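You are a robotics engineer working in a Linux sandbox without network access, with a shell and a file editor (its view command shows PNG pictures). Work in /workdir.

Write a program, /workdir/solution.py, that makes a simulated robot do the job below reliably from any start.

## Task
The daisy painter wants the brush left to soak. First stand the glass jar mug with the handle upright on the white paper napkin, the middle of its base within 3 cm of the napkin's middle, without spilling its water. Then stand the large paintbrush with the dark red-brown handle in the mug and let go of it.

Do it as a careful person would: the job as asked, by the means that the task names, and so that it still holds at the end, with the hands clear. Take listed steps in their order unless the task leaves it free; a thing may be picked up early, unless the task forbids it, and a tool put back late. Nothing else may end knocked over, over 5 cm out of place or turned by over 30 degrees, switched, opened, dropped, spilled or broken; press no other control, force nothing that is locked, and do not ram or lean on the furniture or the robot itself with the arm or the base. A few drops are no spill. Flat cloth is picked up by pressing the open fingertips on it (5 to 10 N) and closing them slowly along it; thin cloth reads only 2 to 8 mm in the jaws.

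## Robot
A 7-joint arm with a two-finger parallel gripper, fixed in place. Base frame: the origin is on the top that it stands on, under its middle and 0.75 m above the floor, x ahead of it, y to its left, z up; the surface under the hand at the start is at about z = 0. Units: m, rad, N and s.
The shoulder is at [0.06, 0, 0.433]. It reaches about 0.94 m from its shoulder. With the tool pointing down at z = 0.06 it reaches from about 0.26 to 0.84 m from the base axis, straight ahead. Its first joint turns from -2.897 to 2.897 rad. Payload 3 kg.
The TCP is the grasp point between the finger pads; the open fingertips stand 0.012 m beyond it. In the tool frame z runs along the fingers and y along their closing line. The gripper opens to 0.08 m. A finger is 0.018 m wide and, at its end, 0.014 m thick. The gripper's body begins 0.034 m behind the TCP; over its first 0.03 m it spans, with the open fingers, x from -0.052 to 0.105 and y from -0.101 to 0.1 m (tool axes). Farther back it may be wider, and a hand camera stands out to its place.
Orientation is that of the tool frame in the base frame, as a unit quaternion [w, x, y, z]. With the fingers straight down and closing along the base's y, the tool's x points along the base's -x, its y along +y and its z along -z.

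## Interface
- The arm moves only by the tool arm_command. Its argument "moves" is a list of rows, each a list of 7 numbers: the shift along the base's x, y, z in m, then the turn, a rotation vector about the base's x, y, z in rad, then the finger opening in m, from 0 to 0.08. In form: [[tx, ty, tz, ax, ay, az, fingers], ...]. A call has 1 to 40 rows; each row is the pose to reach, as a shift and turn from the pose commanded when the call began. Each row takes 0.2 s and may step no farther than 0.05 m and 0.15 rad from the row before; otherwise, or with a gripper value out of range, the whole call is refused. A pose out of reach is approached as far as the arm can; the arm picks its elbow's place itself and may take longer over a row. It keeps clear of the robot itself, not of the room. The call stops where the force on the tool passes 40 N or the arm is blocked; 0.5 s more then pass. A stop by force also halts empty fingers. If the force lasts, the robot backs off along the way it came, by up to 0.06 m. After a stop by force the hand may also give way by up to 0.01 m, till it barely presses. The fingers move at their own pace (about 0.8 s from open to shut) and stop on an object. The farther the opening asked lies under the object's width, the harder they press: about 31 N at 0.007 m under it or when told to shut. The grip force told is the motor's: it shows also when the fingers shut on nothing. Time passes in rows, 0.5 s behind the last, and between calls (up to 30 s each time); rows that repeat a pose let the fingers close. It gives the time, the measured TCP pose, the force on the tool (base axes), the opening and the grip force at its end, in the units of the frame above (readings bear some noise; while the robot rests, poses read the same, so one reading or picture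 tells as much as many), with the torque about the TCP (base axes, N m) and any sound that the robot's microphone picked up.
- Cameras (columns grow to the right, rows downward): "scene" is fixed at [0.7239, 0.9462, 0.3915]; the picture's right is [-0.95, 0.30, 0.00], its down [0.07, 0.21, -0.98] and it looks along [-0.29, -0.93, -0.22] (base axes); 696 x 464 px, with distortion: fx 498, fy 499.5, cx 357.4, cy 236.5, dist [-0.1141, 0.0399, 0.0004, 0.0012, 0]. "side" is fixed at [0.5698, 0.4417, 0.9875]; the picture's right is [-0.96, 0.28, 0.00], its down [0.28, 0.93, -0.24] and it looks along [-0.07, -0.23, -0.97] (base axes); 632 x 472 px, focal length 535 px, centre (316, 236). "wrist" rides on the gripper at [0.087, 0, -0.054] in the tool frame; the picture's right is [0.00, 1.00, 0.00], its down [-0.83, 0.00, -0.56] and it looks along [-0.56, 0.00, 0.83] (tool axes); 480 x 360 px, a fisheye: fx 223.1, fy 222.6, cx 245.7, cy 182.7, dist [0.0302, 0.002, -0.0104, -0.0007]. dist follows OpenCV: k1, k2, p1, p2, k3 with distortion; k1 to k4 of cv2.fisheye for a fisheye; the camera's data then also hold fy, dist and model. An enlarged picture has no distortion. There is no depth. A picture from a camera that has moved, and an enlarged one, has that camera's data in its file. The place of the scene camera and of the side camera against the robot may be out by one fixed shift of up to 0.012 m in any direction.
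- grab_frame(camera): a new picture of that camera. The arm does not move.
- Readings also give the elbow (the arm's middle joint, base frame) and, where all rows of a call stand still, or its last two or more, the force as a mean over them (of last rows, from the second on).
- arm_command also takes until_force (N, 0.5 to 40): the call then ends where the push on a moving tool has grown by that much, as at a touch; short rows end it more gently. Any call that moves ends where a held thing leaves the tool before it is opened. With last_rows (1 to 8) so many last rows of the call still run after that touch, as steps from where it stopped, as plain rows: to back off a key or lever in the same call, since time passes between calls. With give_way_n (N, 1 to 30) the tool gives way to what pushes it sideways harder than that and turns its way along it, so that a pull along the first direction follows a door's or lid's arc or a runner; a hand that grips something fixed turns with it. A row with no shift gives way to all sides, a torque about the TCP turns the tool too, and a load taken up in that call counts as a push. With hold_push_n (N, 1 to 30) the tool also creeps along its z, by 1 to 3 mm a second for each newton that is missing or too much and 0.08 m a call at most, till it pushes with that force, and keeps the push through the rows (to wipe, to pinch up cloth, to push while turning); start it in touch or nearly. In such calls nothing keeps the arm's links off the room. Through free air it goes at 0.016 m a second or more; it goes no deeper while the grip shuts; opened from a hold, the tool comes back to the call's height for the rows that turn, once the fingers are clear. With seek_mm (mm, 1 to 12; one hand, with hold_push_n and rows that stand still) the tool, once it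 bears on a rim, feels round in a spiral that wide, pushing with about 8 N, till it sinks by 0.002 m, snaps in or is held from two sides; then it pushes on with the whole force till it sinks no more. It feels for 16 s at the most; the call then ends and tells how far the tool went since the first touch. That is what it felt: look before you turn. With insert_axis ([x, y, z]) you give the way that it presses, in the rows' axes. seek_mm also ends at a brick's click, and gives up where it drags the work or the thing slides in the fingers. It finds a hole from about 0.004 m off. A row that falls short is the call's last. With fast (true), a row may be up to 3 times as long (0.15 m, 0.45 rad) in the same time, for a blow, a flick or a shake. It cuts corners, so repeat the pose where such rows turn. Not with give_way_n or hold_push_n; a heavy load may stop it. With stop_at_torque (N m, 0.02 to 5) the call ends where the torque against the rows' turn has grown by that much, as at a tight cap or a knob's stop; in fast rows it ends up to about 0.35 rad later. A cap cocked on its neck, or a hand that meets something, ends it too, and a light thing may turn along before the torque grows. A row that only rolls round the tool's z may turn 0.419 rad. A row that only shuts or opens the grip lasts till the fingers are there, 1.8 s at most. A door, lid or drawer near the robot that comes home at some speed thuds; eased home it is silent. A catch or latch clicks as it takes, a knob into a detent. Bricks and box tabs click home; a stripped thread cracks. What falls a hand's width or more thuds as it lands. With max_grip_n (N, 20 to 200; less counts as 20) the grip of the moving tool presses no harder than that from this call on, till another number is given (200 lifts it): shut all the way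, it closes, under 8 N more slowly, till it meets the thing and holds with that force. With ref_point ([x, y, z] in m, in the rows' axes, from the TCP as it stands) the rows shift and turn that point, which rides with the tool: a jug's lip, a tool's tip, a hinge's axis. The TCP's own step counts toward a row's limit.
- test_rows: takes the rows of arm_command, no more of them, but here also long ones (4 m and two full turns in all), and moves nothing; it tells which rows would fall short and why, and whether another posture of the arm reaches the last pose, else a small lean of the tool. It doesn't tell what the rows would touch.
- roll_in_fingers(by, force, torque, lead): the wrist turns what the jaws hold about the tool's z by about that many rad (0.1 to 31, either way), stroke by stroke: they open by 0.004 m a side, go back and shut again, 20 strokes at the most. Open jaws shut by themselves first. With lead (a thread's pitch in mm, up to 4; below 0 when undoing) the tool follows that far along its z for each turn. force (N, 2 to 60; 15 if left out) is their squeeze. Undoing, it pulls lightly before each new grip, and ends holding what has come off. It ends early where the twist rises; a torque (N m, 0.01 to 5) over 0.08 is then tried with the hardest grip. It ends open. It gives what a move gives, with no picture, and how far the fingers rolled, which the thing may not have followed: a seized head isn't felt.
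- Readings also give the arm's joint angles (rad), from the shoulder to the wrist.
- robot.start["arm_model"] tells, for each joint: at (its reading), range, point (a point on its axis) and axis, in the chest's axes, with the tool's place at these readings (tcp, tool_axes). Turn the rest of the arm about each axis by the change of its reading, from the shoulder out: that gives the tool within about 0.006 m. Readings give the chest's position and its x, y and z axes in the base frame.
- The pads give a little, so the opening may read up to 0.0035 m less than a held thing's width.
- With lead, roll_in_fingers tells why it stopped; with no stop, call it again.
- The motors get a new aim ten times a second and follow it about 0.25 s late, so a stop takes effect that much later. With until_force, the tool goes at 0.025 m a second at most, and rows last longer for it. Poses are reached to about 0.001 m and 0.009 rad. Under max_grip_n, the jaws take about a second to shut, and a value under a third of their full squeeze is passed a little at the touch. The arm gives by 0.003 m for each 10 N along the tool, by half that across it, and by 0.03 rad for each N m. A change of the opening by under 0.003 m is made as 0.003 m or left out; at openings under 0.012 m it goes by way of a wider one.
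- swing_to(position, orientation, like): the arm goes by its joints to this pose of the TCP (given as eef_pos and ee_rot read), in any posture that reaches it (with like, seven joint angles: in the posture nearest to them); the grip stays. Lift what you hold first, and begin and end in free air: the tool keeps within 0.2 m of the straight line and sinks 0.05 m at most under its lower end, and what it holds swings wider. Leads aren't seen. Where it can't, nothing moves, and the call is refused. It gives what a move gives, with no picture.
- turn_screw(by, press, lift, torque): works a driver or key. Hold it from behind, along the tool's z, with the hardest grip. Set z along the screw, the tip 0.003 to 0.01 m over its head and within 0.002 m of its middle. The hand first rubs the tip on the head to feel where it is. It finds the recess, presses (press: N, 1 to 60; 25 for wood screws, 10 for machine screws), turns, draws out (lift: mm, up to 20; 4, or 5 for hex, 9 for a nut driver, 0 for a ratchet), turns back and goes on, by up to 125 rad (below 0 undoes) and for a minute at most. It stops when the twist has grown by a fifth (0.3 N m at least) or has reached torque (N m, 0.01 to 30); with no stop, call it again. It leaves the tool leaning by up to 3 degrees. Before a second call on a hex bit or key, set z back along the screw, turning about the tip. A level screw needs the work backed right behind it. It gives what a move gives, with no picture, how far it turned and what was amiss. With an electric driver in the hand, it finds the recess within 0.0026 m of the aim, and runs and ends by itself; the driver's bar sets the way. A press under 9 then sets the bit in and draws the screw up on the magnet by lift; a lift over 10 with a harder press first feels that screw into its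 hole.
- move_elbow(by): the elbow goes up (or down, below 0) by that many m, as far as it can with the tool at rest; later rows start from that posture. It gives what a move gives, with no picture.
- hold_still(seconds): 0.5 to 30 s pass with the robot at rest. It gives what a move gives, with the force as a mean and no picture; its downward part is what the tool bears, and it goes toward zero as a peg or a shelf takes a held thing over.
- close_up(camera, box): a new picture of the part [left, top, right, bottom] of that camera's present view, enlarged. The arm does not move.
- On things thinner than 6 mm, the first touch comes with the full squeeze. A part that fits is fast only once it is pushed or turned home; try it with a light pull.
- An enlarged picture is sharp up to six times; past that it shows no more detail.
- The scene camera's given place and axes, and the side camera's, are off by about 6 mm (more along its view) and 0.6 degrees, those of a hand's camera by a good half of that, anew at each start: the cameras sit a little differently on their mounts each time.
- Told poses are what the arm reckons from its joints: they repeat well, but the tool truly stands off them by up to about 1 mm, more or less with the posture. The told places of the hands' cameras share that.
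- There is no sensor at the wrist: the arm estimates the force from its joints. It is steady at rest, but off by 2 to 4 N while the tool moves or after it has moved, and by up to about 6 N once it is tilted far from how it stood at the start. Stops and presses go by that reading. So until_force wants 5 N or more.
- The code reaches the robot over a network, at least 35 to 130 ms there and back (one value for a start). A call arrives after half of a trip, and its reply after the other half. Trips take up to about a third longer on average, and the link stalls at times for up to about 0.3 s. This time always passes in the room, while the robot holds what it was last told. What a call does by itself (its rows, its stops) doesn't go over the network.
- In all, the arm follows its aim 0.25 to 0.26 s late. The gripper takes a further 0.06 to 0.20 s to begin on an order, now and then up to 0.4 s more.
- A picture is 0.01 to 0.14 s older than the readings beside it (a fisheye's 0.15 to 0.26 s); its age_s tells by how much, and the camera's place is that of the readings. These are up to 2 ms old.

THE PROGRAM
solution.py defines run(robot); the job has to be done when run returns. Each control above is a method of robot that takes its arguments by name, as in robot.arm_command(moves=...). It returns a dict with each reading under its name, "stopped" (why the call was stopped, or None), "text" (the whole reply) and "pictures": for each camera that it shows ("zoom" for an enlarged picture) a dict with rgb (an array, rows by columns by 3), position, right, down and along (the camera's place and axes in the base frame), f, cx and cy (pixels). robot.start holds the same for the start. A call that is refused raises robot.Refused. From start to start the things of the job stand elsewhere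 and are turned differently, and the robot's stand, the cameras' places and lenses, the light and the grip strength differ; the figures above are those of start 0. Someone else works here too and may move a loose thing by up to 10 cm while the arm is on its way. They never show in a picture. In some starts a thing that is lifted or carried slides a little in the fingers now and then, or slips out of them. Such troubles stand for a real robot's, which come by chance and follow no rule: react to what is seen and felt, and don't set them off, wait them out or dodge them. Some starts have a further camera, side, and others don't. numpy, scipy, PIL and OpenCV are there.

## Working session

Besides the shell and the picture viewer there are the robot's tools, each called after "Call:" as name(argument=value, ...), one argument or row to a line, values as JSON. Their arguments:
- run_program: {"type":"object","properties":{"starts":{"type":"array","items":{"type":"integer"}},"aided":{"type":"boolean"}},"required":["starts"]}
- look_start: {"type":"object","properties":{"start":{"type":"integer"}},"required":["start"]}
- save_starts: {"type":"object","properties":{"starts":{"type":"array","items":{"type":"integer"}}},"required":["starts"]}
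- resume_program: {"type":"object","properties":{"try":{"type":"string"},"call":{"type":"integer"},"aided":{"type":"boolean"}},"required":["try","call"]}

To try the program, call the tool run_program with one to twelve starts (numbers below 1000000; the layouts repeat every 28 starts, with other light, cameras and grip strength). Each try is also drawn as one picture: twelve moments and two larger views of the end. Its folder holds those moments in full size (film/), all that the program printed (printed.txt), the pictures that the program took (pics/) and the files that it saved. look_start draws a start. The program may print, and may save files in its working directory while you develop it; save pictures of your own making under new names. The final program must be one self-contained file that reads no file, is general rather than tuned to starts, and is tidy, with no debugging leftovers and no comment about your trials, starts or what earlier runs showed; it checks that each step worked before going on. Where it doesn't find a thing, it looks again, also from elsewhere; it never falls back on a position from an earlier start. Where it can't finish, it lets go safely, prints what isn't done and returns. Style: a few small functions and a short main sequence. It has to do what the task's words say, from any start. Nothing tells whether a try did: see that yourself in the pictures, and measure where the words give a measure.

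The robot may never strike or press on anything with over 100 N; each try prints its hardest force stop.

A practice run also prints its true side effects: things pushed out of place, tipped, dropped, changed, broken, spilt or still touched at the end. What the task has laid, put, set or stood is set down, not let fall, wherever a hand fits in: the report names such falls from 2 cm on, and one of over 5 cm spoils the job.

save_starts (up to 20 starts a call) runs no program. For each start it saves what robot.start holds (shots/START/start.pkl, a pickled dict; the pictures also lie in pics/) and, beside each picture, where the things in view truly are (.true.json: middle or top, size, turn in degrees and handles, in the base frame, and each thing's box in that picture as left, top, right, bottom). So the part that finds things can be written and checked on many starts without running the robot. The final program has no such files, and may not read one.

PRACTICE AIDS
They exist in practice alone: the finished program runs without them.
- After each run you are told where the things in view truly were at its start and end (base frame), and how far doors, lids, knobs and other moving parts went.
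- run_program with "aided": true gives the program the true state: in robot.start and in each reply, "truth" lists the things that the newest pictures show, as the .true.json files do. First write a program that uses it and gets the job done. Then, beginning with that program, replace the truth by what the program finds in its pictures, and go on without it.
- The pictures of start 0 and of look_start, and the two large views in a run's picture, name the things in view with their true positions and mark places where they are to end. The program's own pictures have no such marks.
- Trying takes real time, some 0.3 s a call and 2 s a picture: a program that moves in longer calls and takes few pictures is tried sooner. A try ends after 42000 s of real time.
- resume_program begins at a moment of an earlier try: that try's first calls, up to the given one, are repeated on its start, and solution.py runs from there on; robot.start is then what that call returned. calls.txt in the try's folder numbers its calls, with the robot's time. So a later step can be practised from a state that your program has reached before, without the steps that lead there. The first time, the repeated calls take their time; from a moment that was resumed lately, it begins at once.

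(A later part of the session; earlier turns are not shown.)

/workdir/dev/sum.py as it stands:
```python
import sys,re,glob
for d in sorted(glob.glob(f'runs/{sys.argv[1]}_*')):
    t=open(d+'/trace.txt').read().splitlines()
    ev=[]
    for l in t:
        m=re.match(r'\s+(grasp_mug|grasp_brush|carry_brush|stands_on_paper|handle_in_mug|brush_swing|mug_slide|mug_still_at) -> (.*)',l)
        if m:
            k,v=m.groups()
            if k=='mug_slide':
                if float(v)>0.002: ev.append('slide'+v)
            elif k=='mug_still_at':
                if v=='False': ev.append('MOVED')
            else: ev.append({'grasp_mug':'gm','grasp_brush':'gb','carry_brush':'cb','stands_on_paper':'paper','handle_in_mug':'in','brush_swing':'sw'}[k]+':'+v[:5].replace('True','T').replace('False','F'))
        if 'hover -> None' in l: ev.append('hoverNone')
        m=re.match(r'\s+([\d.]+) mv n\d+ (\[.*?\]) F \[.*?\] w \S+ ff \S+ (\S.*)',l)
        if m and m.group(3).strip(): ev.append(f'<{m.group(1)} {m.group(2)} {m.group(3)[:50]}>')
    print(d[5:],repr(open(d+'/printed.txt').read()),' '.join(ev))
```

View /workdir/runs/045_start135/film.png

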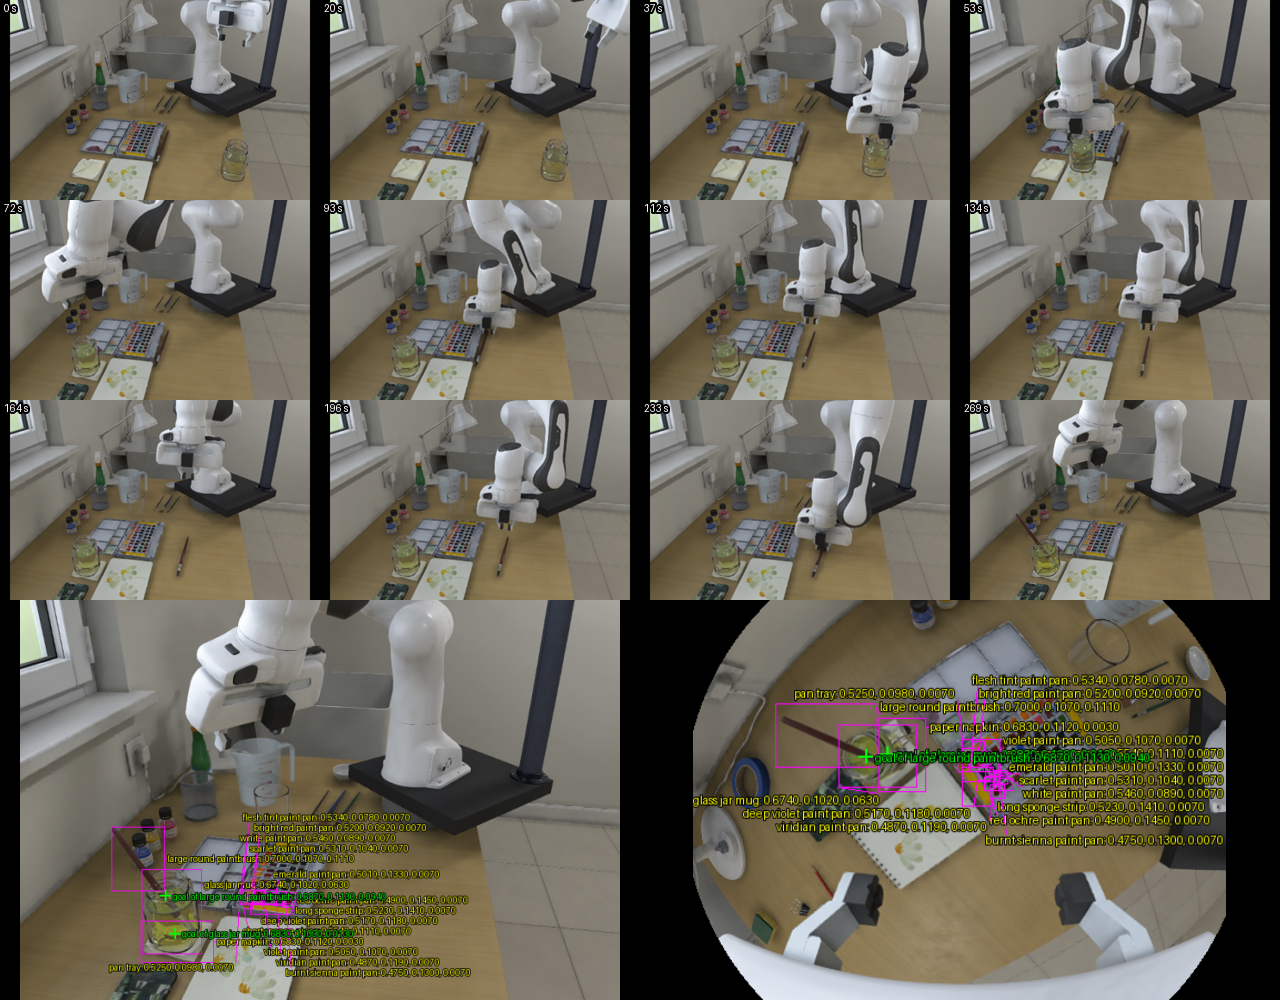

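```bash
cd /workdir && cp solution.py dev/final_045.py && cat dev/final.py dev/shim.py > solution.py
```

```text
(no output)
```

Call:
run_program(
  starts=[135,134],
  aided=true,
)

```text
start 135: the program ran to its end; ended at 153 s after 90 calls; force stops 0; side effects: none; picture: runs/046_start135/film.png
truly, at the start (base frame, m): glass jar mug middle [0.298, 0.386, 0.059], turned -135.0 degrees; paper napkin middle [0.684, 0.112, 0.003], its own corners [[0.68, 0.175, 0.0], [0.68, 0.175, 0.001], [0.679, 0.17, 0.015], [0.685, 0.17, 0.012]], 24% lying open; large round paintbrush middle [0.417, 0.155, 0.005], turned 43.0 degrees
truly, at the end (base frame, m): glass jar mug middle [0.67, 0.097, 0.062], turned -135.0 degrees; paper napkin middle [0.683, 0.112, 0.003], its own corners [[0.68, 0.173, 0.014], [0.68, 0.173, 0.014], [0.677, 0.17, 0.017], [0.683, 0.168, 0.017]], 24% lying open; large round paintbrush middle [0.694, 0.1, 0.111], turned 145.0 degrees; long sponge strip middle [0.523, 0.141, 0.007]; deep violet paint pan middle [0.517, 0.118, 0.007], turned -134.0 degrees; emerald paint pan middle [0.501, 0.133, 0.007], turned -45.0 degrees; scarlet paint pan middle [0.531, 0.104, 0.007], turned -135.0 degrees; short sponge piece middle [0.554, 0.111, 0.007]; red ochre paint pan middle [0.49, 0.145, 0.007], turned -45.0 degrees; violet paint pan middle [0.505, 0.107, 0.007], turned -135.0 degrees; bright red paint pan middle [0.52, 0.092, 0.007], turned -135.0 degrees; viridian paint pan middle [0.487, 0.119, 0.007], turned -45.0 degrees; white paint pan middle [0.546, 0.089, 0.007], turned -135.0 degrees; burnt sienna paint pan middle [0.475, 0.13, 0.007], turned -46.0 degrees; pan tray middle [0.525, 0.098, 0.007], turned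 -135.0 degrees; flesh tint paint pan middle [0.534, 0.078, 0.007], turned -134.0 degrees
truly, parts that move: paint box lid turns from 0 (shut) to 180 (open) degrees: 180 at the start, 180 to 180 on the way, 180 at the end

start 134: the program ran to its end; ended at 183 s after 110 calls; force stops 0; side effects: none; picture: runs/046_start134/film.png
truly, at the start (base frame, m): glass jar mug middle [0.56, 0.38, 0.059], turned -135.0 degrees; paper napkin middle [0.684, 0.112, 0.003], its own corners [[0.68, 0.175, 0.0], [0.68, 0.175, 0.001], [0.679, 0.17, 0.015], [0.685, 0.17, 0.012]], 24% lying open; large round paintbrush middle [0.417, 0.155, 0.005], turned 43.0 degrees; clean water glass middle [0.364, -0.131, 0.046], turned -135.0 degrees; vermilion paint pan middle [0.428, -0.028, 0.007], turned -135.0 degrees; red orange paint pan middle [0.439, -0.017, 0.007], turned -136.0 degrees; sky blue paint pan middle [0.413, -0.014, 0.007], turned -135.0 degrees; mauve paint pan middle [0.425, -0.002, 0.007], turned -135.0 degrees; orange paint pan middle [0.454, -0.002, 0.007], turned -135.0 degrees; rose paint pan middle [0.44, 0.013, 0.007], turned -135.0 degrees; leaf green paint pan middle [0.399, 0.0, 0.007], turned -135.0 degrees; slate grey paint pan middle [0.411, 0.012, 0.007], turned -135.0 degrees; pan tray middle [0.419, -0.008, 0.007], turned -135.0 degrees; yellow orange paint pan middle [0.466, 0.01, 0.007], turned -135.0 degrees; blue black paint pan middle [0.426, 0.027, 0.007], turned -135.0 degrees; maroon paint pan middle [0.452, 0.024, 0.007], turned -134.0 degrees
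truly, at the end (base frame, m): glass jar mug middle [0.673, 0.099, 0.063], turned -132.0 degrees; paper napkin middle [0.681, 0.112, 0.003], its own corners [[0.678, 0.176, 0.0], [0.679, 0.174, 0.001], [0.676, 0.171, 0.016], [0.682, 0.169, 0.015]], 24% lying open; large round paintbrush middle [0.696, 0.101, 0.111], turned 143.0 degrees; long sponge strip middle [0.523, 0.141, 0.007]; deep violet paint pan middle [0.517, 0.118, 0.007], turned -134.0 degrees; emerald paint pan middle [0.501, 0.133, 0.007], turned -45.0 degrees; scarlet paint pan middle [0.531, 0.104, 0.007], turned -135.0 degrees; short sponge piece middle [0.554, 0.111, 0.007]; red ochre paint pan middle [0.49, 0.145, 0.007], turned -45.0 degrees; violet paint pan middle [0.505, 0.107, 0.007], turned -135.0 degrees; viridian paint pan middle [0.487, 0.119, 0.007], turned -45.0 degrees; bright red paint pan middle [0.52, 0.092, 0.007], turned -135.0 degrees; white paint pan middle [0.546, 0.089, 0.007], turned -135.0 degrees; burnt sienna paint pan middle [0.475, 0.13, 0.007], turned -46.0 degrees; pan tray middle [0.525, 0.098, 0.007], turned -135.0 degrees; flesh tint paint pan middle [0.534, 0.078, 0.007], turned -134.0 degrees
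truly, parts that move: paint box lid turns from 0 (shut) to 180 (open) degrees: 180 at the start, 180 to 180 on the way, 180 at the end
```

```bash
cd /workdir && cp dev/final.py solution.py && python3 dev/sum.py 046; sed -n 78,150p runs/045_start135/calls.txt | awk '{printf "%s:%s%s ",$1,$2,substr($4,1,1)}'; echo; python3 - <<'E'
import cv2,numpy as np
ims=[cv2.imread(f'runs/045_start135/pics/{k:03d}_wrist.png') for k in (104,127,149,171,122,182)]
cv2.imwrite('dev/v.png',np.vstack([np.hstack(ims[:3]),np.hstack(ims[3:])]))
E
```

```text
046_start134 '' gm:T slide0.014 <43.3 [0.615, 0.2751, 0.1322] stopped in row 4: the force on the tool changed by> <44.5 [0.6149, 0.2755, 0.1306] stopped in row 3: the force on the tool changed by> gm:T <91.1 [0.6826, 0.11, 0.117] stopped in row 13: the force on the tool changed b> <92.7 [0.6833, 0.1102, 0.1166] stopped in row 4: the force on the tool changed by> paper:T gb:T cb:T sw:0.000 sw:0.000 in:T
046_start135 '' gm:T <62.1 [0.6844, 0.1085, 0.1153] stopped in row 10: the force on the tool changed b> <63.5 [0.6846, 0.1087, 0.1148] stopped in row 4: the force on the tool changed by> paper:T gb:T cb:T sw:-0.04 sw:0.021 in:T
78:127.4a 79:127.5g 80:132.2a 81:134.2a 82:135.5a 83:135.6g 84:136.9a 85:139.5a 86:140.8a 87:143.0a 88:144.2a 89:146.1a 90:147.5a 91:150.9a 92:151.0g 93:152.4a 94:152.5g 95:153.9a 96:155.3a 97:155.3g 98:158.6a 99:158.7g 100:163.5a 101:165.6a 102:167.0a 103:167.1g 104:168.3a 105:170.7a 106:172.1a 107:173.5a 108:174.9a 109:177.2a 110:180.8a 111:180.9g 112:182.3a 113:182.4g 114:183.8a 115:185.2a 116:185.2g 117:188.5a 118:188.5g 119:193.4a 120:195.7a 121:197.1a 122:197.2g 123:198.5a 124:201.1a 125:202.3a 126:204.3a 127:205.5a 128:207.1a 129:208.7a 130:212.3a 131:212.4g 132:213.8a 133:213.8g 134:215.3a 135:216.7a 136:216.7g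 137:220.0a 138:220.1g 139:225.0a 140:227.5a 141:228.9a 142:229.0g 143:230.2a 144:232.8a 145:234.2a 146:236.2a 147:237.4a 148:239.7a 149:244.9a 150:247.2a 
```

View /workdir/dev/v.png

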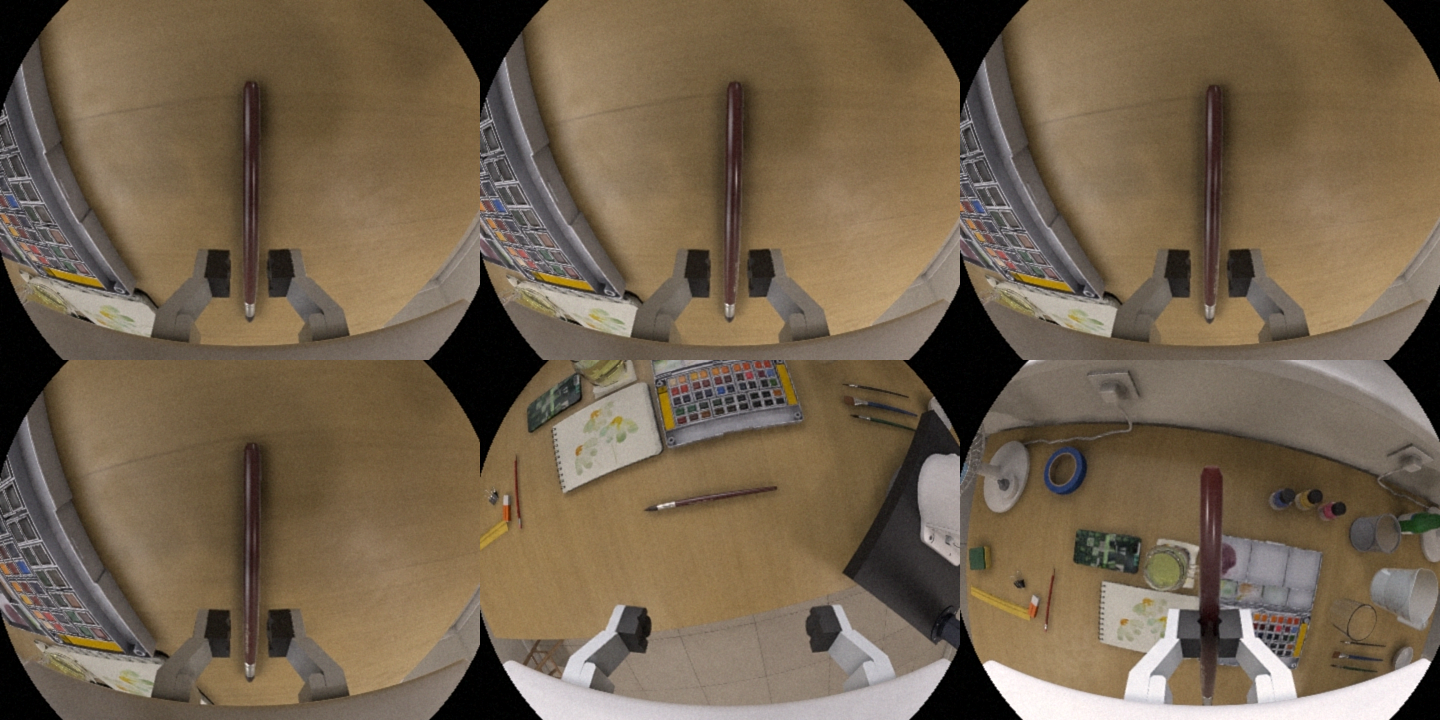

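```bash
cd /workdir && cmp solution.py dev/final_045.py && echo same file as in run 045
```

```text
same file as in run 045
```

Call:
run_program(
  starts=[136,137,138,139,140,141,142,143,144,145,146,148],
)

```text
start 136: the program ran to its end; ended at 152 s after 88 calls; force stops 0; side effects: none; picture: runs/047_start136/film.png
truly, at the start (base frame, m): glass jar mug middle [0.317, 0.402, 0.059], turned -135.0 degrees; paper napkin middle [0.613, 0.112, 0.003], its own corners [[0.61, 0.175, 0.0], [0.609, 0.175, 0.001], [0.609, 0.17, 0.015], [0.615, 0.17, 0.012]], 24% lying open; large round paintbrush middle [0.347, 0.154, 0.005], turned 43.0 degrees; daisy painting middle [0.548, 0.237, 0.011], its own corners [[0.565, 0.362, 0.011], [0.425, 0.212, 0.011], [0.531, 0.112, 0.011], [0.672, 0.262, 0.011]], 100% lying open; sketchbook middle [0.546, 0.235, 0.007], turned -133.0 degrees; long sponge strip middle [0.453, 0.141, 0.007]; red ochre paint pan middle [0.419, 0.145, 0.007], turned -45.0 degrees; emerald paint pan middle [0.431, 0.133, 0.007], turned -45.0 degrees; burnt sienna paint pan middle [0.405, 0.13, 0.007], turned -46.0 degrees; deep violet paint pan middle [0.446, 0.118, 0.007], turned -134.0 degrees; pan tray middle [0.41, 0.124, 0.007], turned -45.0 degrees; viridian paint pan middle [0.416, 0.119, 0.007], turned -45.0 degrees; short sponge piece middle [0.483, 0.111, 0.007]; violet paint pan middle [0.435, 0.106, 0.007], turned -135.0 degrees; raw sienna paint pan middle [0.39, 0.116, 0.007], turned -46.0 degrees; scarlet paint pan middle [0.461, 0.104, 0.007], turned -135.0 degrees
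truly, at the end (base frame, m): glass jar mug middle [0.602, 0.098, 0.063], turned -135.0 degrees; paper napkin middle [0.612, 0.111, 0.003], its own corners [[0.609, 0.175, 0.0], [0.61, 0.173, 0.001], [0.607, 0.17, 0.016], [0.613, 0.168, 0.015]], 24% lying open; large round paintbrush middle [0.625, 0.1, 0.111], turned 145.0 degrees; long sponge strip middle [0.453, 0.141, 0.007]; short sponge piece middle [0.483, 0.111, 0.007]; deep violet paint pan middle [0.446, 0.118, 0.007], turned -134.0 degrees; scarlet paint pan middle [0.461, 0.104, 0.007], turned -135.0 degrees; emerald paint pan middle [0.431, 0.133, 0.007], turned -45.0 degrees; white paint pan middle [0.475, 0.089, 0.007], turned -135.0 degrees; violet paint pan middle [0.435, 0.106, 0.007], turned -135.0 degrees; red ochre paint pan middle [0.419, 0.145, 0.007], turned -45.0 degrees; bright red paint pan middle [0.449, 0.092, 0.007], turned -135.0 degrees; pan tray middle [0.455, 0.098, 0.007], turned -135.0 degrees; flesh tint paint pan middle [0.463, 0.078, 0.007], turned -134.0 degrees; viridian paint pan middle [0.416, 0.119, 0.007], turned -45.0 degrees; burnt sienna paint pan middle [0.405, 0.13, 0.007], turned -46.0 degrees
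truly, parts that move: paint box lid turns from 0 (shut) to 180 (open) degrees: 180 at the start, 180 to 180 on the way, 180 at the end

start 137: the program ran to its end; ended at 151 s after 86 calls; force stops 0; side effects: none; picture: runs/047_start137/film.png
truly, at the start (base frame, m): glass jar mug middle [0.572, 0.392, 0.059], turned -135.0 degrees; paper napkin middle [0.684, 0.112, 0.003], its own corners [[0.68, 0.175, 0.0], [0.68, 0.175, 0.001], [0.679, 0.17, 0.015], [0.685, 0.17, 0.012]], 24% lying open; large round paintbrush middle [0.417, 0.155, 0.005], turned 43.0 degrees
truly, at the end (base frame, m): glass jar mug middle [0.67, 0.098, 0.062], turned -135.0 degrees; paper napkin middle [0.682, 0.112, 0.003], its own corners [[0.679, 0.175, 0.004], [0.679, 0.174, 0.009], [0.676, 0.17, 0.017], [0.682, 0.168, 0.016]], 23% lying open; large round paintbrush middle [0.693, 0.099, 0.111], turned 143.0 degrees; long sponge strip middle [0.523, 0.141, 0.007]; deep violet paint pan middle [0.517, 0.118, 0.007], turned -134.0 degrees; emerald paint pan middle [0.501, 0.133, 0.007], turned -45.0 degrees; scarlet paint pan middle [0.531, 0.104, 0.007], turned -135.0 degrees; short sponge piece middle [0.554, 0.111, 0.007]; red ochre paint pan middle [0.49, 0.145, 0.007], turned -45.0 degrees; violet paint pan middle [0.505, 0.107, 0.007], turned -135.0 degrees; bright red paint pan middle [0.52, 0.092, 0.007], turned -135.0 degrees; viridian paint pan middle [0.487, 0.119, 0.007], turned -45.0 degrees; white paint pan middle [0.546, 0.089, 0.007], turned -135.0 degrees; pan tray middle [0.525, 0.098, 0.007], turned -135.0 degrees; burnt sienna paint pan middle [0.475, 0.13, 0.007], turned -46.0 degrees; flesh tint paint pan middle [0.534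, 0.078, 0.007], turned -134.0 degrees
truly, parts that move: phone volume button slides from 0 (shut) to 1 (open) mm: -0 at the start, -0 to -0 on the way, -0 at the end; paint box lid turns from 0 (shut) to 180 (open) degrees: 180 at the start, 180 to 180 on the way, 180 at the end

start 138: the program ran to its end; ended at 151 s after 88 calls; force stops 0; side effects: none; picture: runs/047_start138/film.png
truly, at the start (base frame, m): glass jar mug middle [0.373, 0.305, 0.059], turned -135.0 degrees; paper napkin middle [0.613, 0.041, 0.003], its own corners [[0.61, 0.104, 0.0], [0.609, 0.104, 0.001], [0.609, 0.099, 0.015], [0.615, 0.099, 0.012]], 24% lying open; large round paintbrush middle [0.347, 0.084, 0.005], turned 43.0 degrees
truly, at the end (base frame, m): glass jar mug middle [0.602, 0.025, 0.063], turned -130.0 degrees; paper napkin middle [0.611, 0.04, 0.003], its own corners [[0.61, 0.104, 0.0], [0.611, 0.101, 0.002], [0.607, 0.098, 0.017], [0.613, 0.097, 0.016]], 24% lying open; large round paintbrush middle [0.625, 0.028, 0.111], turned 140.0 degrees; long sponge strip middle [0.453, 0.07, 0.007]; short sponge piece middle [0.483, 0.04, 0.007]; deep violet paint pan middle [0.446, 0.047, 0.007], turned -134.0 degrees; scarlet paint pan middle [0.461, 0.033, 0.007], turned -135.0 degrees; emerald paint pan middle [0.431, 0.062, 0.007], turned -45.0 degrees; red ochre paint pan middle [0.419, 0.074, 0.007], turned -45.0 degrees; white paint pan middle [0.475, 0.019, 0.007], turned -135.0 degrees; violet paint pan middle [0.435, 0.036, 0.007], turned -135.0 degrees; bright red paint pan middle [0.449, 0.021, 0.007], turned -135.0 degrees; pan tray middle [0.455, 0.027, 0.007], turned -135.0 degrees; viridian paint pan middle [0.416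, 0.048, 0.007], turned -45.0 degrees; flesh tint paint pan middle [0.463, 0.007, 0.007], turned -134.0 degrees; daisy painting middle [0.548, 0.167, 0.011], its own corners [[0.565, 0.291, 0.011], [0.425, 0.141, 0.011], [0.531, 0.042, 0.011], [0.672, 0.192, 0.011]], 100% lying open
truly, parts that move: paint box lid turns from 0 (shut) to 180 (open) degrees: 180 at the start, 180 to 180 on the way, 180 at the end

start 139: the program ran to its end; ended at 154 s after 92 calls; force stops 0; side effects: none; picture: runs/047_start139/film.png
truly, at the start (base frame, m): glass jar mug middle [0.517, 0.539, 0.059], turned -135.0 degrees; paper napkin middle [0.684, 0.112, 0.003], its own corners [[0.68, 0.175, 0.0], [0.68, 0.175, 0.001], [0.679, 0.17, 0.015], [0.685, 0.17, 0.012]], 24% lying open; large round paintbrush middle [0.417, 0.155, 0.005], turned 43.0 degrees; lid middle [0.665, -0.141, 0.063], turned -150.0 degrees; lid middle [0.632, -0.191, 0.063], turned -138.0 degrees; paint box lid middle [0.549, -0.032, 0.002], turned to 180.0 degrees (shut 0.0, open 180.0); deep yellow paint pan middle [0.492, 0.036, 0.007], turned -135.0 degrees; mid yellow paint pan middle [0.507, 0.051, 0.007], turned -135.0 degrees; gamboge paint pan middle [0.481, 0.025, 0.007], turned -135.0 degrees; lemon yellow paint pan middle [0.519, 0.063, 0.007], turned -135.0 degrees; yellow orange paint pan middle [0.466, 0.01, 0.007], turned -135.0 degrees; flesh tint paint pan middle [0.534, 0.078, 0.007], turned -134.0 degrees; carmine paint pan middle [0.478, 0.051, 0.007], turned -135.0 degrees; crimson paint pan middle [0.493, 0.066, 0.007], turned -135.0 degrees; madder paint pan middle [0.467, 0.039, 0.007], turned -135.0 degrees; deep red paint pan middle [0.505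, 0.077, 0.007], turned -136.0 degrees
truly, at the end (base frame, m): glass jar mug middle [0.669, 0.099, 0.062], turned -135.0 degrees; paper napkin middle [0.683, 0.112, 0.003], its own corners [[0.681, 0.175, 0.0], [0.682, 0.173, 0.001], [0.678, 0.17, 0.016], [0.684, 0.168, 0.015]], 24% lying open; large round paintbrush middle [0.692, 0.1, 0.111], turned 143.0 degrees; long sponge strip middle [0.523, 0.141, 0.007]; deep violet paint pan middle [0.517, 0.118, 0.007], turned -134.0 degrees; emerald paint pan middle [0.501, 0.133, 0.007], turned -45.0 degrees; scarlet paint pan middle [0.531, 0.104, 0.007], turned -135.0 degrees; red ochre paint pan middle [0.49, 0.145, 0.007], turned -45.0 degrees; short sponge piece middle [0.554, 0.111, 0.007]; violet paint pan middle [0.505, 0.107, 0.007], turned -135.0 degrees; viridian paint pan middle [0.487, 0.119, 0.007], turned -45.0 degrees; bright red paint pan middle [0.52, 0.092, 0.007], turned -135.0 degrees; white paint pan middle [0.546, 0.089, 0.007], turned -135.0 degrees; burnt sienna paint pan middle [0.475, 0.13, 0.007], turned -46.0 degrees; pan tray middle [0.525, 0.098, 0.007], turned -135.0 degrees; flesh tint paint pan middle [0.534, 0.078, 0.007], turned -134.0 degrees
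truly, parts that move: paint box lid turns from 0 (shut) to 180 (open) degrees: 180 at the start, 180 to 180 on the way, 180 at the end

start 140: the program ran to its end; ended at 207 s after 122 calls; force stops 0; side effects: none; picture: runs/047_start140/film.png
truly, at the start (base frame, m): glass jar mug middle [0.569, 0.466, 0.059], turned -135.0 degrees; paper napkin middle [0.684, 0.112, 0.003], its own corners [[0.68, 0.175, 0.0], [0.68, 0.175, 0.001], [0.679, 0.17, 0.015], [0.685, 0.17, 0.012]], 24% lying open; large round paintbrush middle [0.417, 0.155, 0.005], turned 43.0 degrees; daisy painting middle [0.619, 0.237, 0.011], its own corners [[0.636, 0.362, 0.011], [0.495, 0.212, 0.011], [0.602, 0.112, 0.011], [0.742, 0.263, 0.011]], 100% lying open; red ochre paint pan middle [0.49, 0.145, 0.007], turned -45.0 degrees; sketchbook middle [0.617, 0.235, 0.007], turned -133.0 degrees; burnt sienna paint pan middle [0.475, 0.13, 0.007], turned -46.0 degrees; emerald paint pan middle [0.501, 0.133, 0.007], turned -45.0 degrees; long sponge strip middle [0.523, 0.141, 0.007]; pan tray middle [0.481, 0.124, 0.007], turned -45.0 degrees; raw sienna paint pan middle [0.461, 0.116, 0.007], turned -46.0 degrees; viridian paint pan middle [0.487, 0.119, 0.007], turned -45.0 degrees; deep violet paint pan middle [0.517, 0.118, 0.007], turned -134.0 degrees; deep green paint pan middle [0.473, 0.104, 0.007], turned -45.0 degrees; raw umber paint pan middle [0.445, 0.1, 0.007], turned -45.0 degrees; violet paint pan middle [0.505, 0.107, 0.007], turned -135.0 degrees
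truly, at the end (base frame, m): glass jar mug middle [0.673, 0.097, 0.063], turned -129.0 degrees; paper napkin middle [0.682, 0.112, 0.003], its own corners [[0.68, 0.175, 0.0], [0.681, 0.173, 0.001], [0.678, 0.17, 0.017], [0.683, 0.168, 0.015]], 24% lying open; large round paintbrush middle [0.696, 0.1, 0.111], turned 145.0 degrees; long sponge strip middle [0.523, 0.141, 0.007]; deep violet paint pan middle [0.517, 0.118, 0.007], turned -134.0 degrees; emerald paint pan middle [0.501, 0.133, 0.007], turned -45.0 degrees; scarlet paint pan middle [0.531, 0.104, 0.007], turned -135.0 degrees; short sponge piece middle [0.554, 0.111, 0.007]; red ochre paint pan middle [0.49, 0.145, 0.007], turned -45.0 degrees; violet paint pan middle [0.505, 0.107, 0.007], turned -135.0 degrees; white paint pan middle [0.546, 0.089, 0.007], turned -135.0 degrees; bright red paint pan middle [0.52, 0.092, 0.007], turned -135.0 degrees; viridian paint pan middle [0.487, 0.119, 0.007], turned -45.0 degrees; pan tray middle [0.525, 0.098, 0.007], turned -135.0 degrees; burnt sienna paint pan middle [0.475, 0.13, 0.007], turned -46.0 degrees; flesh tint paint pan middle [0.534, 0.078, 0.007], turned -134.0 degrees
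truly, parts that move: paint box lid turns from 0 (shut) to 180 (open) degrees: 180 at the start, 180 to 180 on the way, 180 at the end

start 141: the program ran to its end; ended at 152 s after 92 calls; force stops 0; side effects: none; picture: runs/047_start141/film.png
truly, at the start (base frame, m): glass jar mug middle [0.409, 0.401, 0.059], turned -135.0 degrees; paper napkin middle [0.613, 0.041, 0.003], its own corners [[0.61, 0.104, 0.0], [0.609, 0.104, 0.001], [0.609, 0.099, 0.015], [0.615, 0.099, 0.012]], 24% lying open; large round paintbrush middle [0.347, 0.084, 0.005], turned 43.0 degrees
truly, at the end (base frame, m): glass jar mug middle [0.602, 0.028, 0.063], turned -136.0 degrees; paper napkin middle [0.611, 0.041, 0.003], its own corners [[0.608, 0.105, 0.0], [0.609, 0.103, 0.001], [0.606, 0.099, 0.017], [0.612, 0.098, 0.015]], 23% lying open; large round paintbrush middle [0.626, 0.03, 0.111], turned 138.0 degrees; long sponge strip middle [0.453, 0.07, 0.007]; short sponge piece middle [0.483, 0.04, 0.007]; deep violet paint pan middle [0.446, 0.047, 0.007], turned -134.0 degrees; emerald paint pan middle [0.431, 0.062, 0.007], turned -45.0 degrees; scarlet paint pan middle [0.461, 0.033, 0.007], turned -135.0 degrees; red ochre paint pan middle [0.419, 0.074, 0.007], turned -45.0 degrees; white paint pan middle [0.475, 0.019, 0.007], turned -135.0 degrees; violet paint pan middle [0.435, 0.036, 0.007], turned -135.0 degrees; bright red paint pan middle [0.449, 0.021, 0.007], turned -135.0 degrees; pan tray middle [0.455, 0.027, 0.007], turned -135.0 degrees; viridian paint pan middle [0.416, 0.048, 0.007], turned -45.0 degrees; daisy painting middle [0.548, 0.166, 0.011], its own corners [[0.565, 0.291, 0.011], [0.425, 0.141, 0.011],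 [0.531, 0.042, 0.011], [0.672, 0.192, 0.011]], 100% lying open; flesh tint paint pan middle [0.463, 0.007, 0.007], turned -134.0 degrees
truly, parts that move: phone volume button slides from 0 (shut) to 1 (open) mm: -0 at the start, -0 to -0 on the way, -0 at the end; paint box lid turns from 0 (shut) to 180 (open) degrees: 180 at the start, 180 to 180 on the way, 180 at the end

start 142: the program ran to its end; ended at 167 s after 100 calls; force stops 0; side effects: none; picture: runs/047_start142/film.png
truly, at the start (base frame, m): glass jar mug middle [0.397, 0.067, 0.059], turned 0.0 degrees; paper napkin middle [0.437, 0.405, 0.003], its own corners [[0.395, 0.357, 0.0], [0.396, 0.357, 0.001], [0.4, 0.36, 0.015], [0.395, 0.365, 0.012]], 24% lying open; large round paintbrush middle [0.596, 0.186, 0.005], turned 178.0 degrees
truly, at the end (base frame, m): glass jar mug middle [0.459, 0.407, 0.062], turned 0.0 degrees; paper napkin middle [0.439, 0.404, 0.003], its own corners [[0.395, 0.359, 0.0], [0.396, 0.361, 0.002], [0.401, 0.36, 0.018], [0.398, 0.365, 0.017]], 24% lying open; large round paintbrush middle [0.458, 0.405, 0.11], turned 176.0 degrees; phone middle [0.285, 0.405, 0.005], turned 2.0 degrees; daisy painting middle [0.395, 0.27, 0.011], its own corners [[0.294, 0.194, 0.011], [0.5, 0.2, 0.011], [0.495, 0.346, 0.011], [0.29, 0.339, 0.011]], 100% lying open; sketchbook middle [0.397, 0.27, 0.007], turned 2.0 degrees; desk fan plug middle [0.28, 0.708, 0.13], turned 0.0 degrees; pencil middle [0.14, 0.25, 0.004], turned 82.0 degrees; short sponge piece middle [0.53, 0.313, 0.007]; long sponge strip middle [0.53, 0.27, 0.007]; white paint pan middle [0.551, 0.323, 0.007], turned 0.0 degrees; scarlet paint pan middle [0.551, 0.302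, 0.007], turned 0.0 degrees; deep violet paint pan middle [0.551, 0.282, 0.007], turned 1.0 degrees; pan tray middle [0.559, 0.302, 0.007], turned 0.0 degrees; flesh tint paint pan middle [0.567, 0.323, 0.007], turned 1.0 degrees; masking tape middle [0.14, 0.57, 0.013], turned 0.0 degrees

start 143: the program ran to its end; ended at 151 s after 90 calls; force stops 0; side effects: none; picture: runs/047_start143/film.png
truly, at the start (base frame, m): glass jar mug middle [0.563, 0.408, 0.059], turned -135.0 degrees; paper napkin middle [0.684, 0.112, 0.003], its own corners [[0.681, 0.175, 0.0], [0.68, 0.175, 0.001], [0.679, 0.17, 0.015], [0.685, 0.17, 0.012]], 24% lying open; large round paintbrush middle [0.417, 0.154, 0.005], turned 43.0 degrees
truly, at the end (base frame, m): glass jar mug middle [0.674, 0.098, 0.063], turned -135.0 degrees; paper napkin middle [0.682, 0.111, 0.003], its own corners [[0.68, 0.175, 0.0], [0.681, 0.173, 0.002], [0.677, 0.17, 0.016], [0.683, 0.168, 0.015]], 23% lying open; large round paintbrush middle [0.697, 0.099, 0.111], turned 143.0 degrees; long sponge strip middle [0.523, 0.141, 0.007]; deep violet paint pan middle [0.517, 0.118, 0.007], turned -134.0 degrees; emerald paint pan middle [0.501, 0.133, 0.007], turned -45.0 degrees; scarlet paint pan middle [0.531, 0.104, 0.007], turned -135.0 degrees; short sponge piece middle [0.554, 0.111, 0.007]; red ochre paint pan middle [0.49, 0.145, 0.007], turned -45.0 degrees; violet paint pan middle [0.505, 0.106, 0.007], turned -135.0 degrees; bright red paint pan middle [0.52, 0.092, 0.007], turned -135.0 degrees; viridian paint pan middle [0.487, 0.119, 0.007], turned -45.0 degrees; white paint pan middle [0.546, 0.089, 0.007], turned -135.0 degrees; burnt sienna paint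 pan middle [0.475, 0.13, 0.007], turned -46.0 degrees; pan tray middle [0.525, 0.098, 0.007], turned -135.0 degrees; flesh tint paint pan middle [0.534, 0.078, 0.007], turned -134.0 degrees
truly, parts that move: phone volume button slides from 0 (shut) to 1 (open) mm: -0 at the start, -0 to -0 on the way, -0 at the end; paint box lid turns from 0 (shut) to 180 (open) degrees: 180 at the start, 180 to 180 on the way, 180 at the end

start 144: the program ran to its end; ended at 203 s after 125 calls; force stops 0; side effects: none; picture: runs/047_start144/film.png
truly, at the start (base frame, m): glass jar mug middle [0.622, 0.041, 0.059], turned 0.0 degrees; paper napkin middle [0.437, 0.405, 0.003], its own corners [[0.395, 0.357, 0.0], [0.396, 0.357, 0.001], [0.4, 0.36, 0.015], [0.395, 0.365, 0.012]], 24% lying open; large round paintbrush middle [0.596, 0.186, 0.005], turned 178.0 degrees; red ochre paint pan middle [0.551, 0.244, 0.007], turned 90.0 degrees; long sponge strip middle [0.53, 0.27, 0.007]; emerald paint pan middle [0.551, 0.26, 0.007], turned 90.0 degrees; burnt sienna paint pan middle [0.572, 0.244, 0.007], turned 89.0 degrees; deep violet paint pan middle [0.551, 0.282, 0.007], turned 1.0 degrees; viridian paint pan middle [0.572, 0.26, 0.007], turned 90.0 degrees; pan tray middle [0.572, 0.252, 0.007], turned 90.0 degrees; violet paint pan middle [0.567, 0.282, 0.007], turned 0.0 degrees; raw sienna paint pan middle [0.592, 0.244, 0.007], turned 89.0 degrees; scarlet paint pan middle [0.551, 0.302, 0.007], turned 0.0 degrees; deep green paint pan middle [0.592, 0.26, 0.007], turned 90.0 degrees; short sponge piece middle [0.53, 0.313, 0.007]; bright red paint pan middle [0.567, 0.302, 0.007], turned 0.0 degrees
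truly, at the end (base frame, m): glass jar mug middle [0.456, 0.403, 0.062], turned 0.0 degrees; paper napkin middle [0.438, 0.404, 0.003], its own corners [[0.394, 0.359, 0.0], [0.395, 0.36, 0.001], [0.4, 0.36, 0.015], [0.397, 0.365, 0.014]], 24% lying open; large round paintbrush middle [0.456, 0.399, 0.11], turned 177.0 degrees; phone middle [0.285, 0.405, 0.005], turned 2.0 degrees; daisy painting middle [0.395, 0.27, 0.011], its own corners [[0.294, 0.194, 0.011], [0.5, 0.2, 0.011], [0.495, 0.346, 0.011], [0.29, 0.339, 0.011]], 100% lying open; sketchbook middle [0.397, 0.27, 0.007], turned 2.0 degrees; pencil middle [0.14, 0.25, 0.004], turned 82.0 degrees; desk fan plug middle [0.28, 0.708, 0.13], turned 0.0 degrees; short sponge piece middle [0.53, 0.313, 0.007]; long sponge strip middle [0.53, 0.27, 0.007]; white paint pan middle [0.551, 0.323, 0.007], turned 0.0 degrees; scarlet paint pan middle [0.551, 0.302, 0.007], turned 0.0 degrees; deep violet paint pan middle [0.551, 0.282, 0.007], turned 1.0 degrees; pan tray middle [0.559, 0.302, 0.007], turned 0.0 degrees; flesh tint paint pan middle [0.567, 0.323, 0.007], turned 1.0 degrees; emerald paint pan middle [0.551, 0.26, 0.007], turned 90.0 degrees
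truly, parts that move: window handle turns from 0 (shut) to 90 (open) degrees: 0 at the start, 0 to 0 on the way, 0 at the end; desk fan vanes turns from 0 (shut) to 180 (open) degrees: 0 at the start, 0 to 0 on the way, 0 at the end; desk fan speed dial turns from 0 (shut) to 120 (open) degrees: 0 at the start, 0 to 0 on the way, 0 at the end

start 145: the program ran to its end; ended at 151 s after 90 calls; force stops 0; side effects: none; picture: runs/047_start145/film.png
truly, at the start (base frame, m): glass jar mug middle [0.312, 0.425, 0.059], turned -135.0 degrees; paper napkin middle [0.613, 0.112, 0.003], its own corners [[0.61, 0.175, 0.0], [0.609, 0.175, 0.001], [0.609, 0.17, 0.015], [0.615, 0.17, 0.012]], 24% lying open; large round paintbrush middle [0.347, 0.154, 0.005], turned 43.0 degrees; scarlet paint pan middle [0.461, 0.104, 0.007], turned -135.0 degrees; white paint pan middle [0.475, 0.089, 0.007], turned -135.0 degrees; short sponge piece middle [0.483, 0.111, 0.007]; bright red paint pan middle [0.449, 0.092, 0.007], turned -135.0 degrees; flesh tint paint pan middle [0.463, 0.078, 0.007], turned -134.0 degrees; deep violet paint pan middle [0.446, 0.118, 0.007], turned -134.0 degrees; violet paint pan middle [0.435, 0.106, 0.007], turned -135.0 degrees; long sponge strip middle [0.453, 0.141, 0.007]; pan tray middle [0.455, 0.098, 0.007], turned -135.0 degrees; deep red paint pan middle [0.434, 0.077, 0.007], turned -136.0 degrees; lemon yellow paint pan middle [0.448, 0.063, 0.007], turned -135.0 degrees; emerald paint pan middle [0.431, 0.133, 0.007], turned -45.0 degrees; indigo paint pan middle [0.42, 0.091, 0.007], turned -135.0 degrees
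truly, at the end (base frame, m): glass jar mug middle [0.602, 0.098, 0.063], turned -135.0 degrees; paper napkin middle [0.612, 0.112, 0.003], its own corners [[0.61, 0.175, 0.0], [0.61, 0.174, 0.001], [0.607, 0.17, 0.017], [0.613, 0.169, 0.015]], 24% lying open; large round paintbrush middle [0.625, 0.1, 0.111], turned 145.0 degrees; long sponge strip middle [0.453, 0.141, 0.007]; short sponge piece middle [0.483, 0.111, 0.007]; deep violet paint pan middle [0.446, 0.118, 0.007], turned -134.0 degrees; scarlet paint pan middle [0.461, 0.104, 0.007], turned -135.0 degrees; emerald paint pan middle [0.431, 0.133, 0.007], turned -45.0 degrees; white paint pan middle [0.475, 0.089, 0.007], turned -135.0 degrees; violet paint pan middle [0.435, 0.106, 0.007], turned -135.0 degrees; red ochre paint pan middle [0.419, 0.145, 0.007], turned -45.0 degrees; bright red paint pan middle [0.449, 0.092, 0.007], turned -135.0 degrees; pan tray middle [0.455, 0.098, 0.007], turned -135.0 degrees; viridian paint pan middle [0.416, 0.119, 0.007], turned -45.0 degrees; flesh tint paint pan middle [0.463, 0.078, 0.007], turned -134.0 degrees; burnt sienna paint pan middle [0.405, 0.13, 0.007], turned -46.0 degrees
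truly, parts that move: paint box lid turns from 0 (shut) to 180 (open) degrees: 180 at the start, 180 to 180 on the way, 180 at the end

start 146: the program ran to its end; ended at 172 s after 98 calls; force stops 0; side effects: none; picture: runs/047_start146/film.png
truly, at the start (base frame, m): glass jar mug middle [0.487, 0.108, 0.059], turned 0.0 degrees; paper napkin middle [0.437, 0.405, 0.003], its own corners [[0.395, 0.357, 0.0], [0.396, 0.357, 0.001], [0.4, 0.36, 0.015], [0.395, 0.365, 0.012]], 24% lying open; large round paintbrush middle [0.596, 0.186, 0.005], turned 178.0 degrees; desk fan vanes middle [-0.068, 0.533, 0.265], turned to 0.0 degrees (shut 0.0, open 180.0); pencil middle [0.14, 0.25, 0.004], turned 82.0 degrees; phone middle [0.285, 0.405, 0.005], turned 2.0 degrees; eraser middle [0.091, 0.225, 0.006], turned 71.0 degrees; binder clip middle [0.029, 0.282, 0.005], turned 20.0 degrees; masking tape middle [0.14, 0.57, 0.013], turned 0.0 degrees; daisy painting middle [0.395, 0.27, 0.011], its own corners [[0.294, 0.194, 0.011], [0.5, 0.2, 0.011], [0.495, 0.346, 0.011], [0.29, 0.339, 0.011]], 100% lying open; desk fan speed dial middle [-0.042, 0.519, 0.047], turned to 0.0 degrees (shut 0.0, open 120.0); desk fan middle [-0.104, 0.552, 0.2], turned 62.0 degrees; sketchbook middle [0.397, 0.27, 0.007], turned 2.0 degrees; desk fan plug middle [0.28, 0.708, 0.13], turned 0.0 degrees
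truly, at the end (base frame, m): glass jar mug middle [0.458, 0.405, 0.062], turned 0.0 degrees; paper napkin middle [0.439, 0.404, 0.003], its own corners [[0.395, 0.358, 0.002], [0.396, 0.36, 0.004], [0.402, 0.36, 0.018], [0.398, 0.365, 0.016]], 24% lying open; large round paintbrush middle [0.458, 0.404, 0.11], turned 177.0 degrees; phone middle [0.285, 0.405, 0.005], turned 2.0 degrees; daisy painting middle [0.395, 0.27, 0.011], its own corners [[0.294, 0.194, 0.011], [0.5, 0.2, 0.011], [0.495, 0.346, 0.011], [0.29, 0.339, 0.011]], 100% lying open; sketchbook middle [0.397, 0.27, 0.007], turned 2.0 degrees; desk fan plug middle [0.28, 0.708, 0.13], turned 0.0 degrees; pencil middle [0.14, 0.25, 0.004], turned 82.0 degrees; short sponge piece middle [0.53, 0.313, 0.007]; long sponge strip middle [0.53, 0.27, 0.007]; white paint pan middle [0.551, 0.323, 0.007], turned 0.0 degrees; scarlet paint pan middle [0.551, 0.302, 0.007], turned 0.0 degrees; deep violet paint pan middle [0.551, 0.282, 0.007], turned 1.0 degrees; pan tray middle [0.559, 0.302, 0.007], turned 0.0 degrees; flesh tint paint pan middle [0.567, 0.323, 0.007], turned 1.0 degrees; masking tape middle [0.14, 0.57, 0.013], turned 0.0 degrees
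truly, parts that move: desk fan vanes turns from 0 (shut) to 180 (open) degrees: 0 at the start, 0 to 0 on the way, 0 at the end; desk fan speed dial turns from 0 (shut) to 120 (open) degrees: 0 at the start, 0 to 0 on the way, 0 at the end; window handle turns from 0 (shut) to 90 (open) degrees: 0 at the start, 0 to 0 on the way, 0 at the end

start 148: the program ran to its end; ended at 147 s after 88 calls; force stops 0; side effects: none; picture: runs/047_start148/film.png
truly, at the start (base frame, m): glass jar mug middle [0.351, 0.376, 0.059], turned 45.0 degrees; paper napkin middle [0.023, 0.596, 0.003], its own corners [[0.027, 0.532, 0.0], [0.027, 0.532, 0.001], [0.028, 0.537, 0.015], [0.022, 0.538, 0.012]], 24% lying open; large round paintbrush middle [0.29, 0.553, 0.005], turned -137.0 degrees
truly, at the end (base frame, m): glass jar mug middle [0.037, 0.611, 0.062], turned 45.0 degrees; paper napkin middle [0.024, 0.596, 0.003], its own corners [[0.026, 0.534, 0.014], [0.026, 0.535, 0.014], [0.029, 0.538, 0.018], [0.023, 0.54, 0.017]], 24% lying open; large round paintbrush middle [0.037, 0.611, 0.111], turned -140.0 degrees; phone middle [-0.084, 0.488, 0.005], turned 47.0 degrees; daisy painting middle [0.088, 0.47, 0.011], its own corners [[0.071, 0.345, 0.011], [0.212, 0.495, 0.011], [0.105, 0.595, 0.011], [-0.035, 0.445, 0.011]], 100% lying open; sketchbook middle [0.09, 0.472, 0.007], turned 47.0 degrees; desk fan plug middle [-0.303, 0.699, 0.13], turned 45.0 degrees; pencil middle [-0.078, 0.276, 0.004], turned 127.0 degrees; short sponge piece middle [0.153, 0.597, 0.007]; long sponge strip middle [0.184, 0.566, 0.007]; white paint pan middle [0.162, 0.618, 0.007], turned 45.0 degrees; scarlet paint pan middle [0.176, 0.603, 0.007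], turned 45.0 degrees; deep violet paint pan middle [0.19, 0.589, 0.007], turned 46.0 degrees; pan tray middle [0.182, 0.609, 0.007], turned 45.0 degrees; masking tape middle [-0.304, 0.502, 0.013], turned 45.0 degrees; flesh tint paint pan middle [0.173, 0.629, 0.007], turned 46.0 degrees
truly, parts that move: window handle turns from 0 (shut) to 90 (open) degrees: 0 at the start, 0 to 0 on the way, 0 at the end
```

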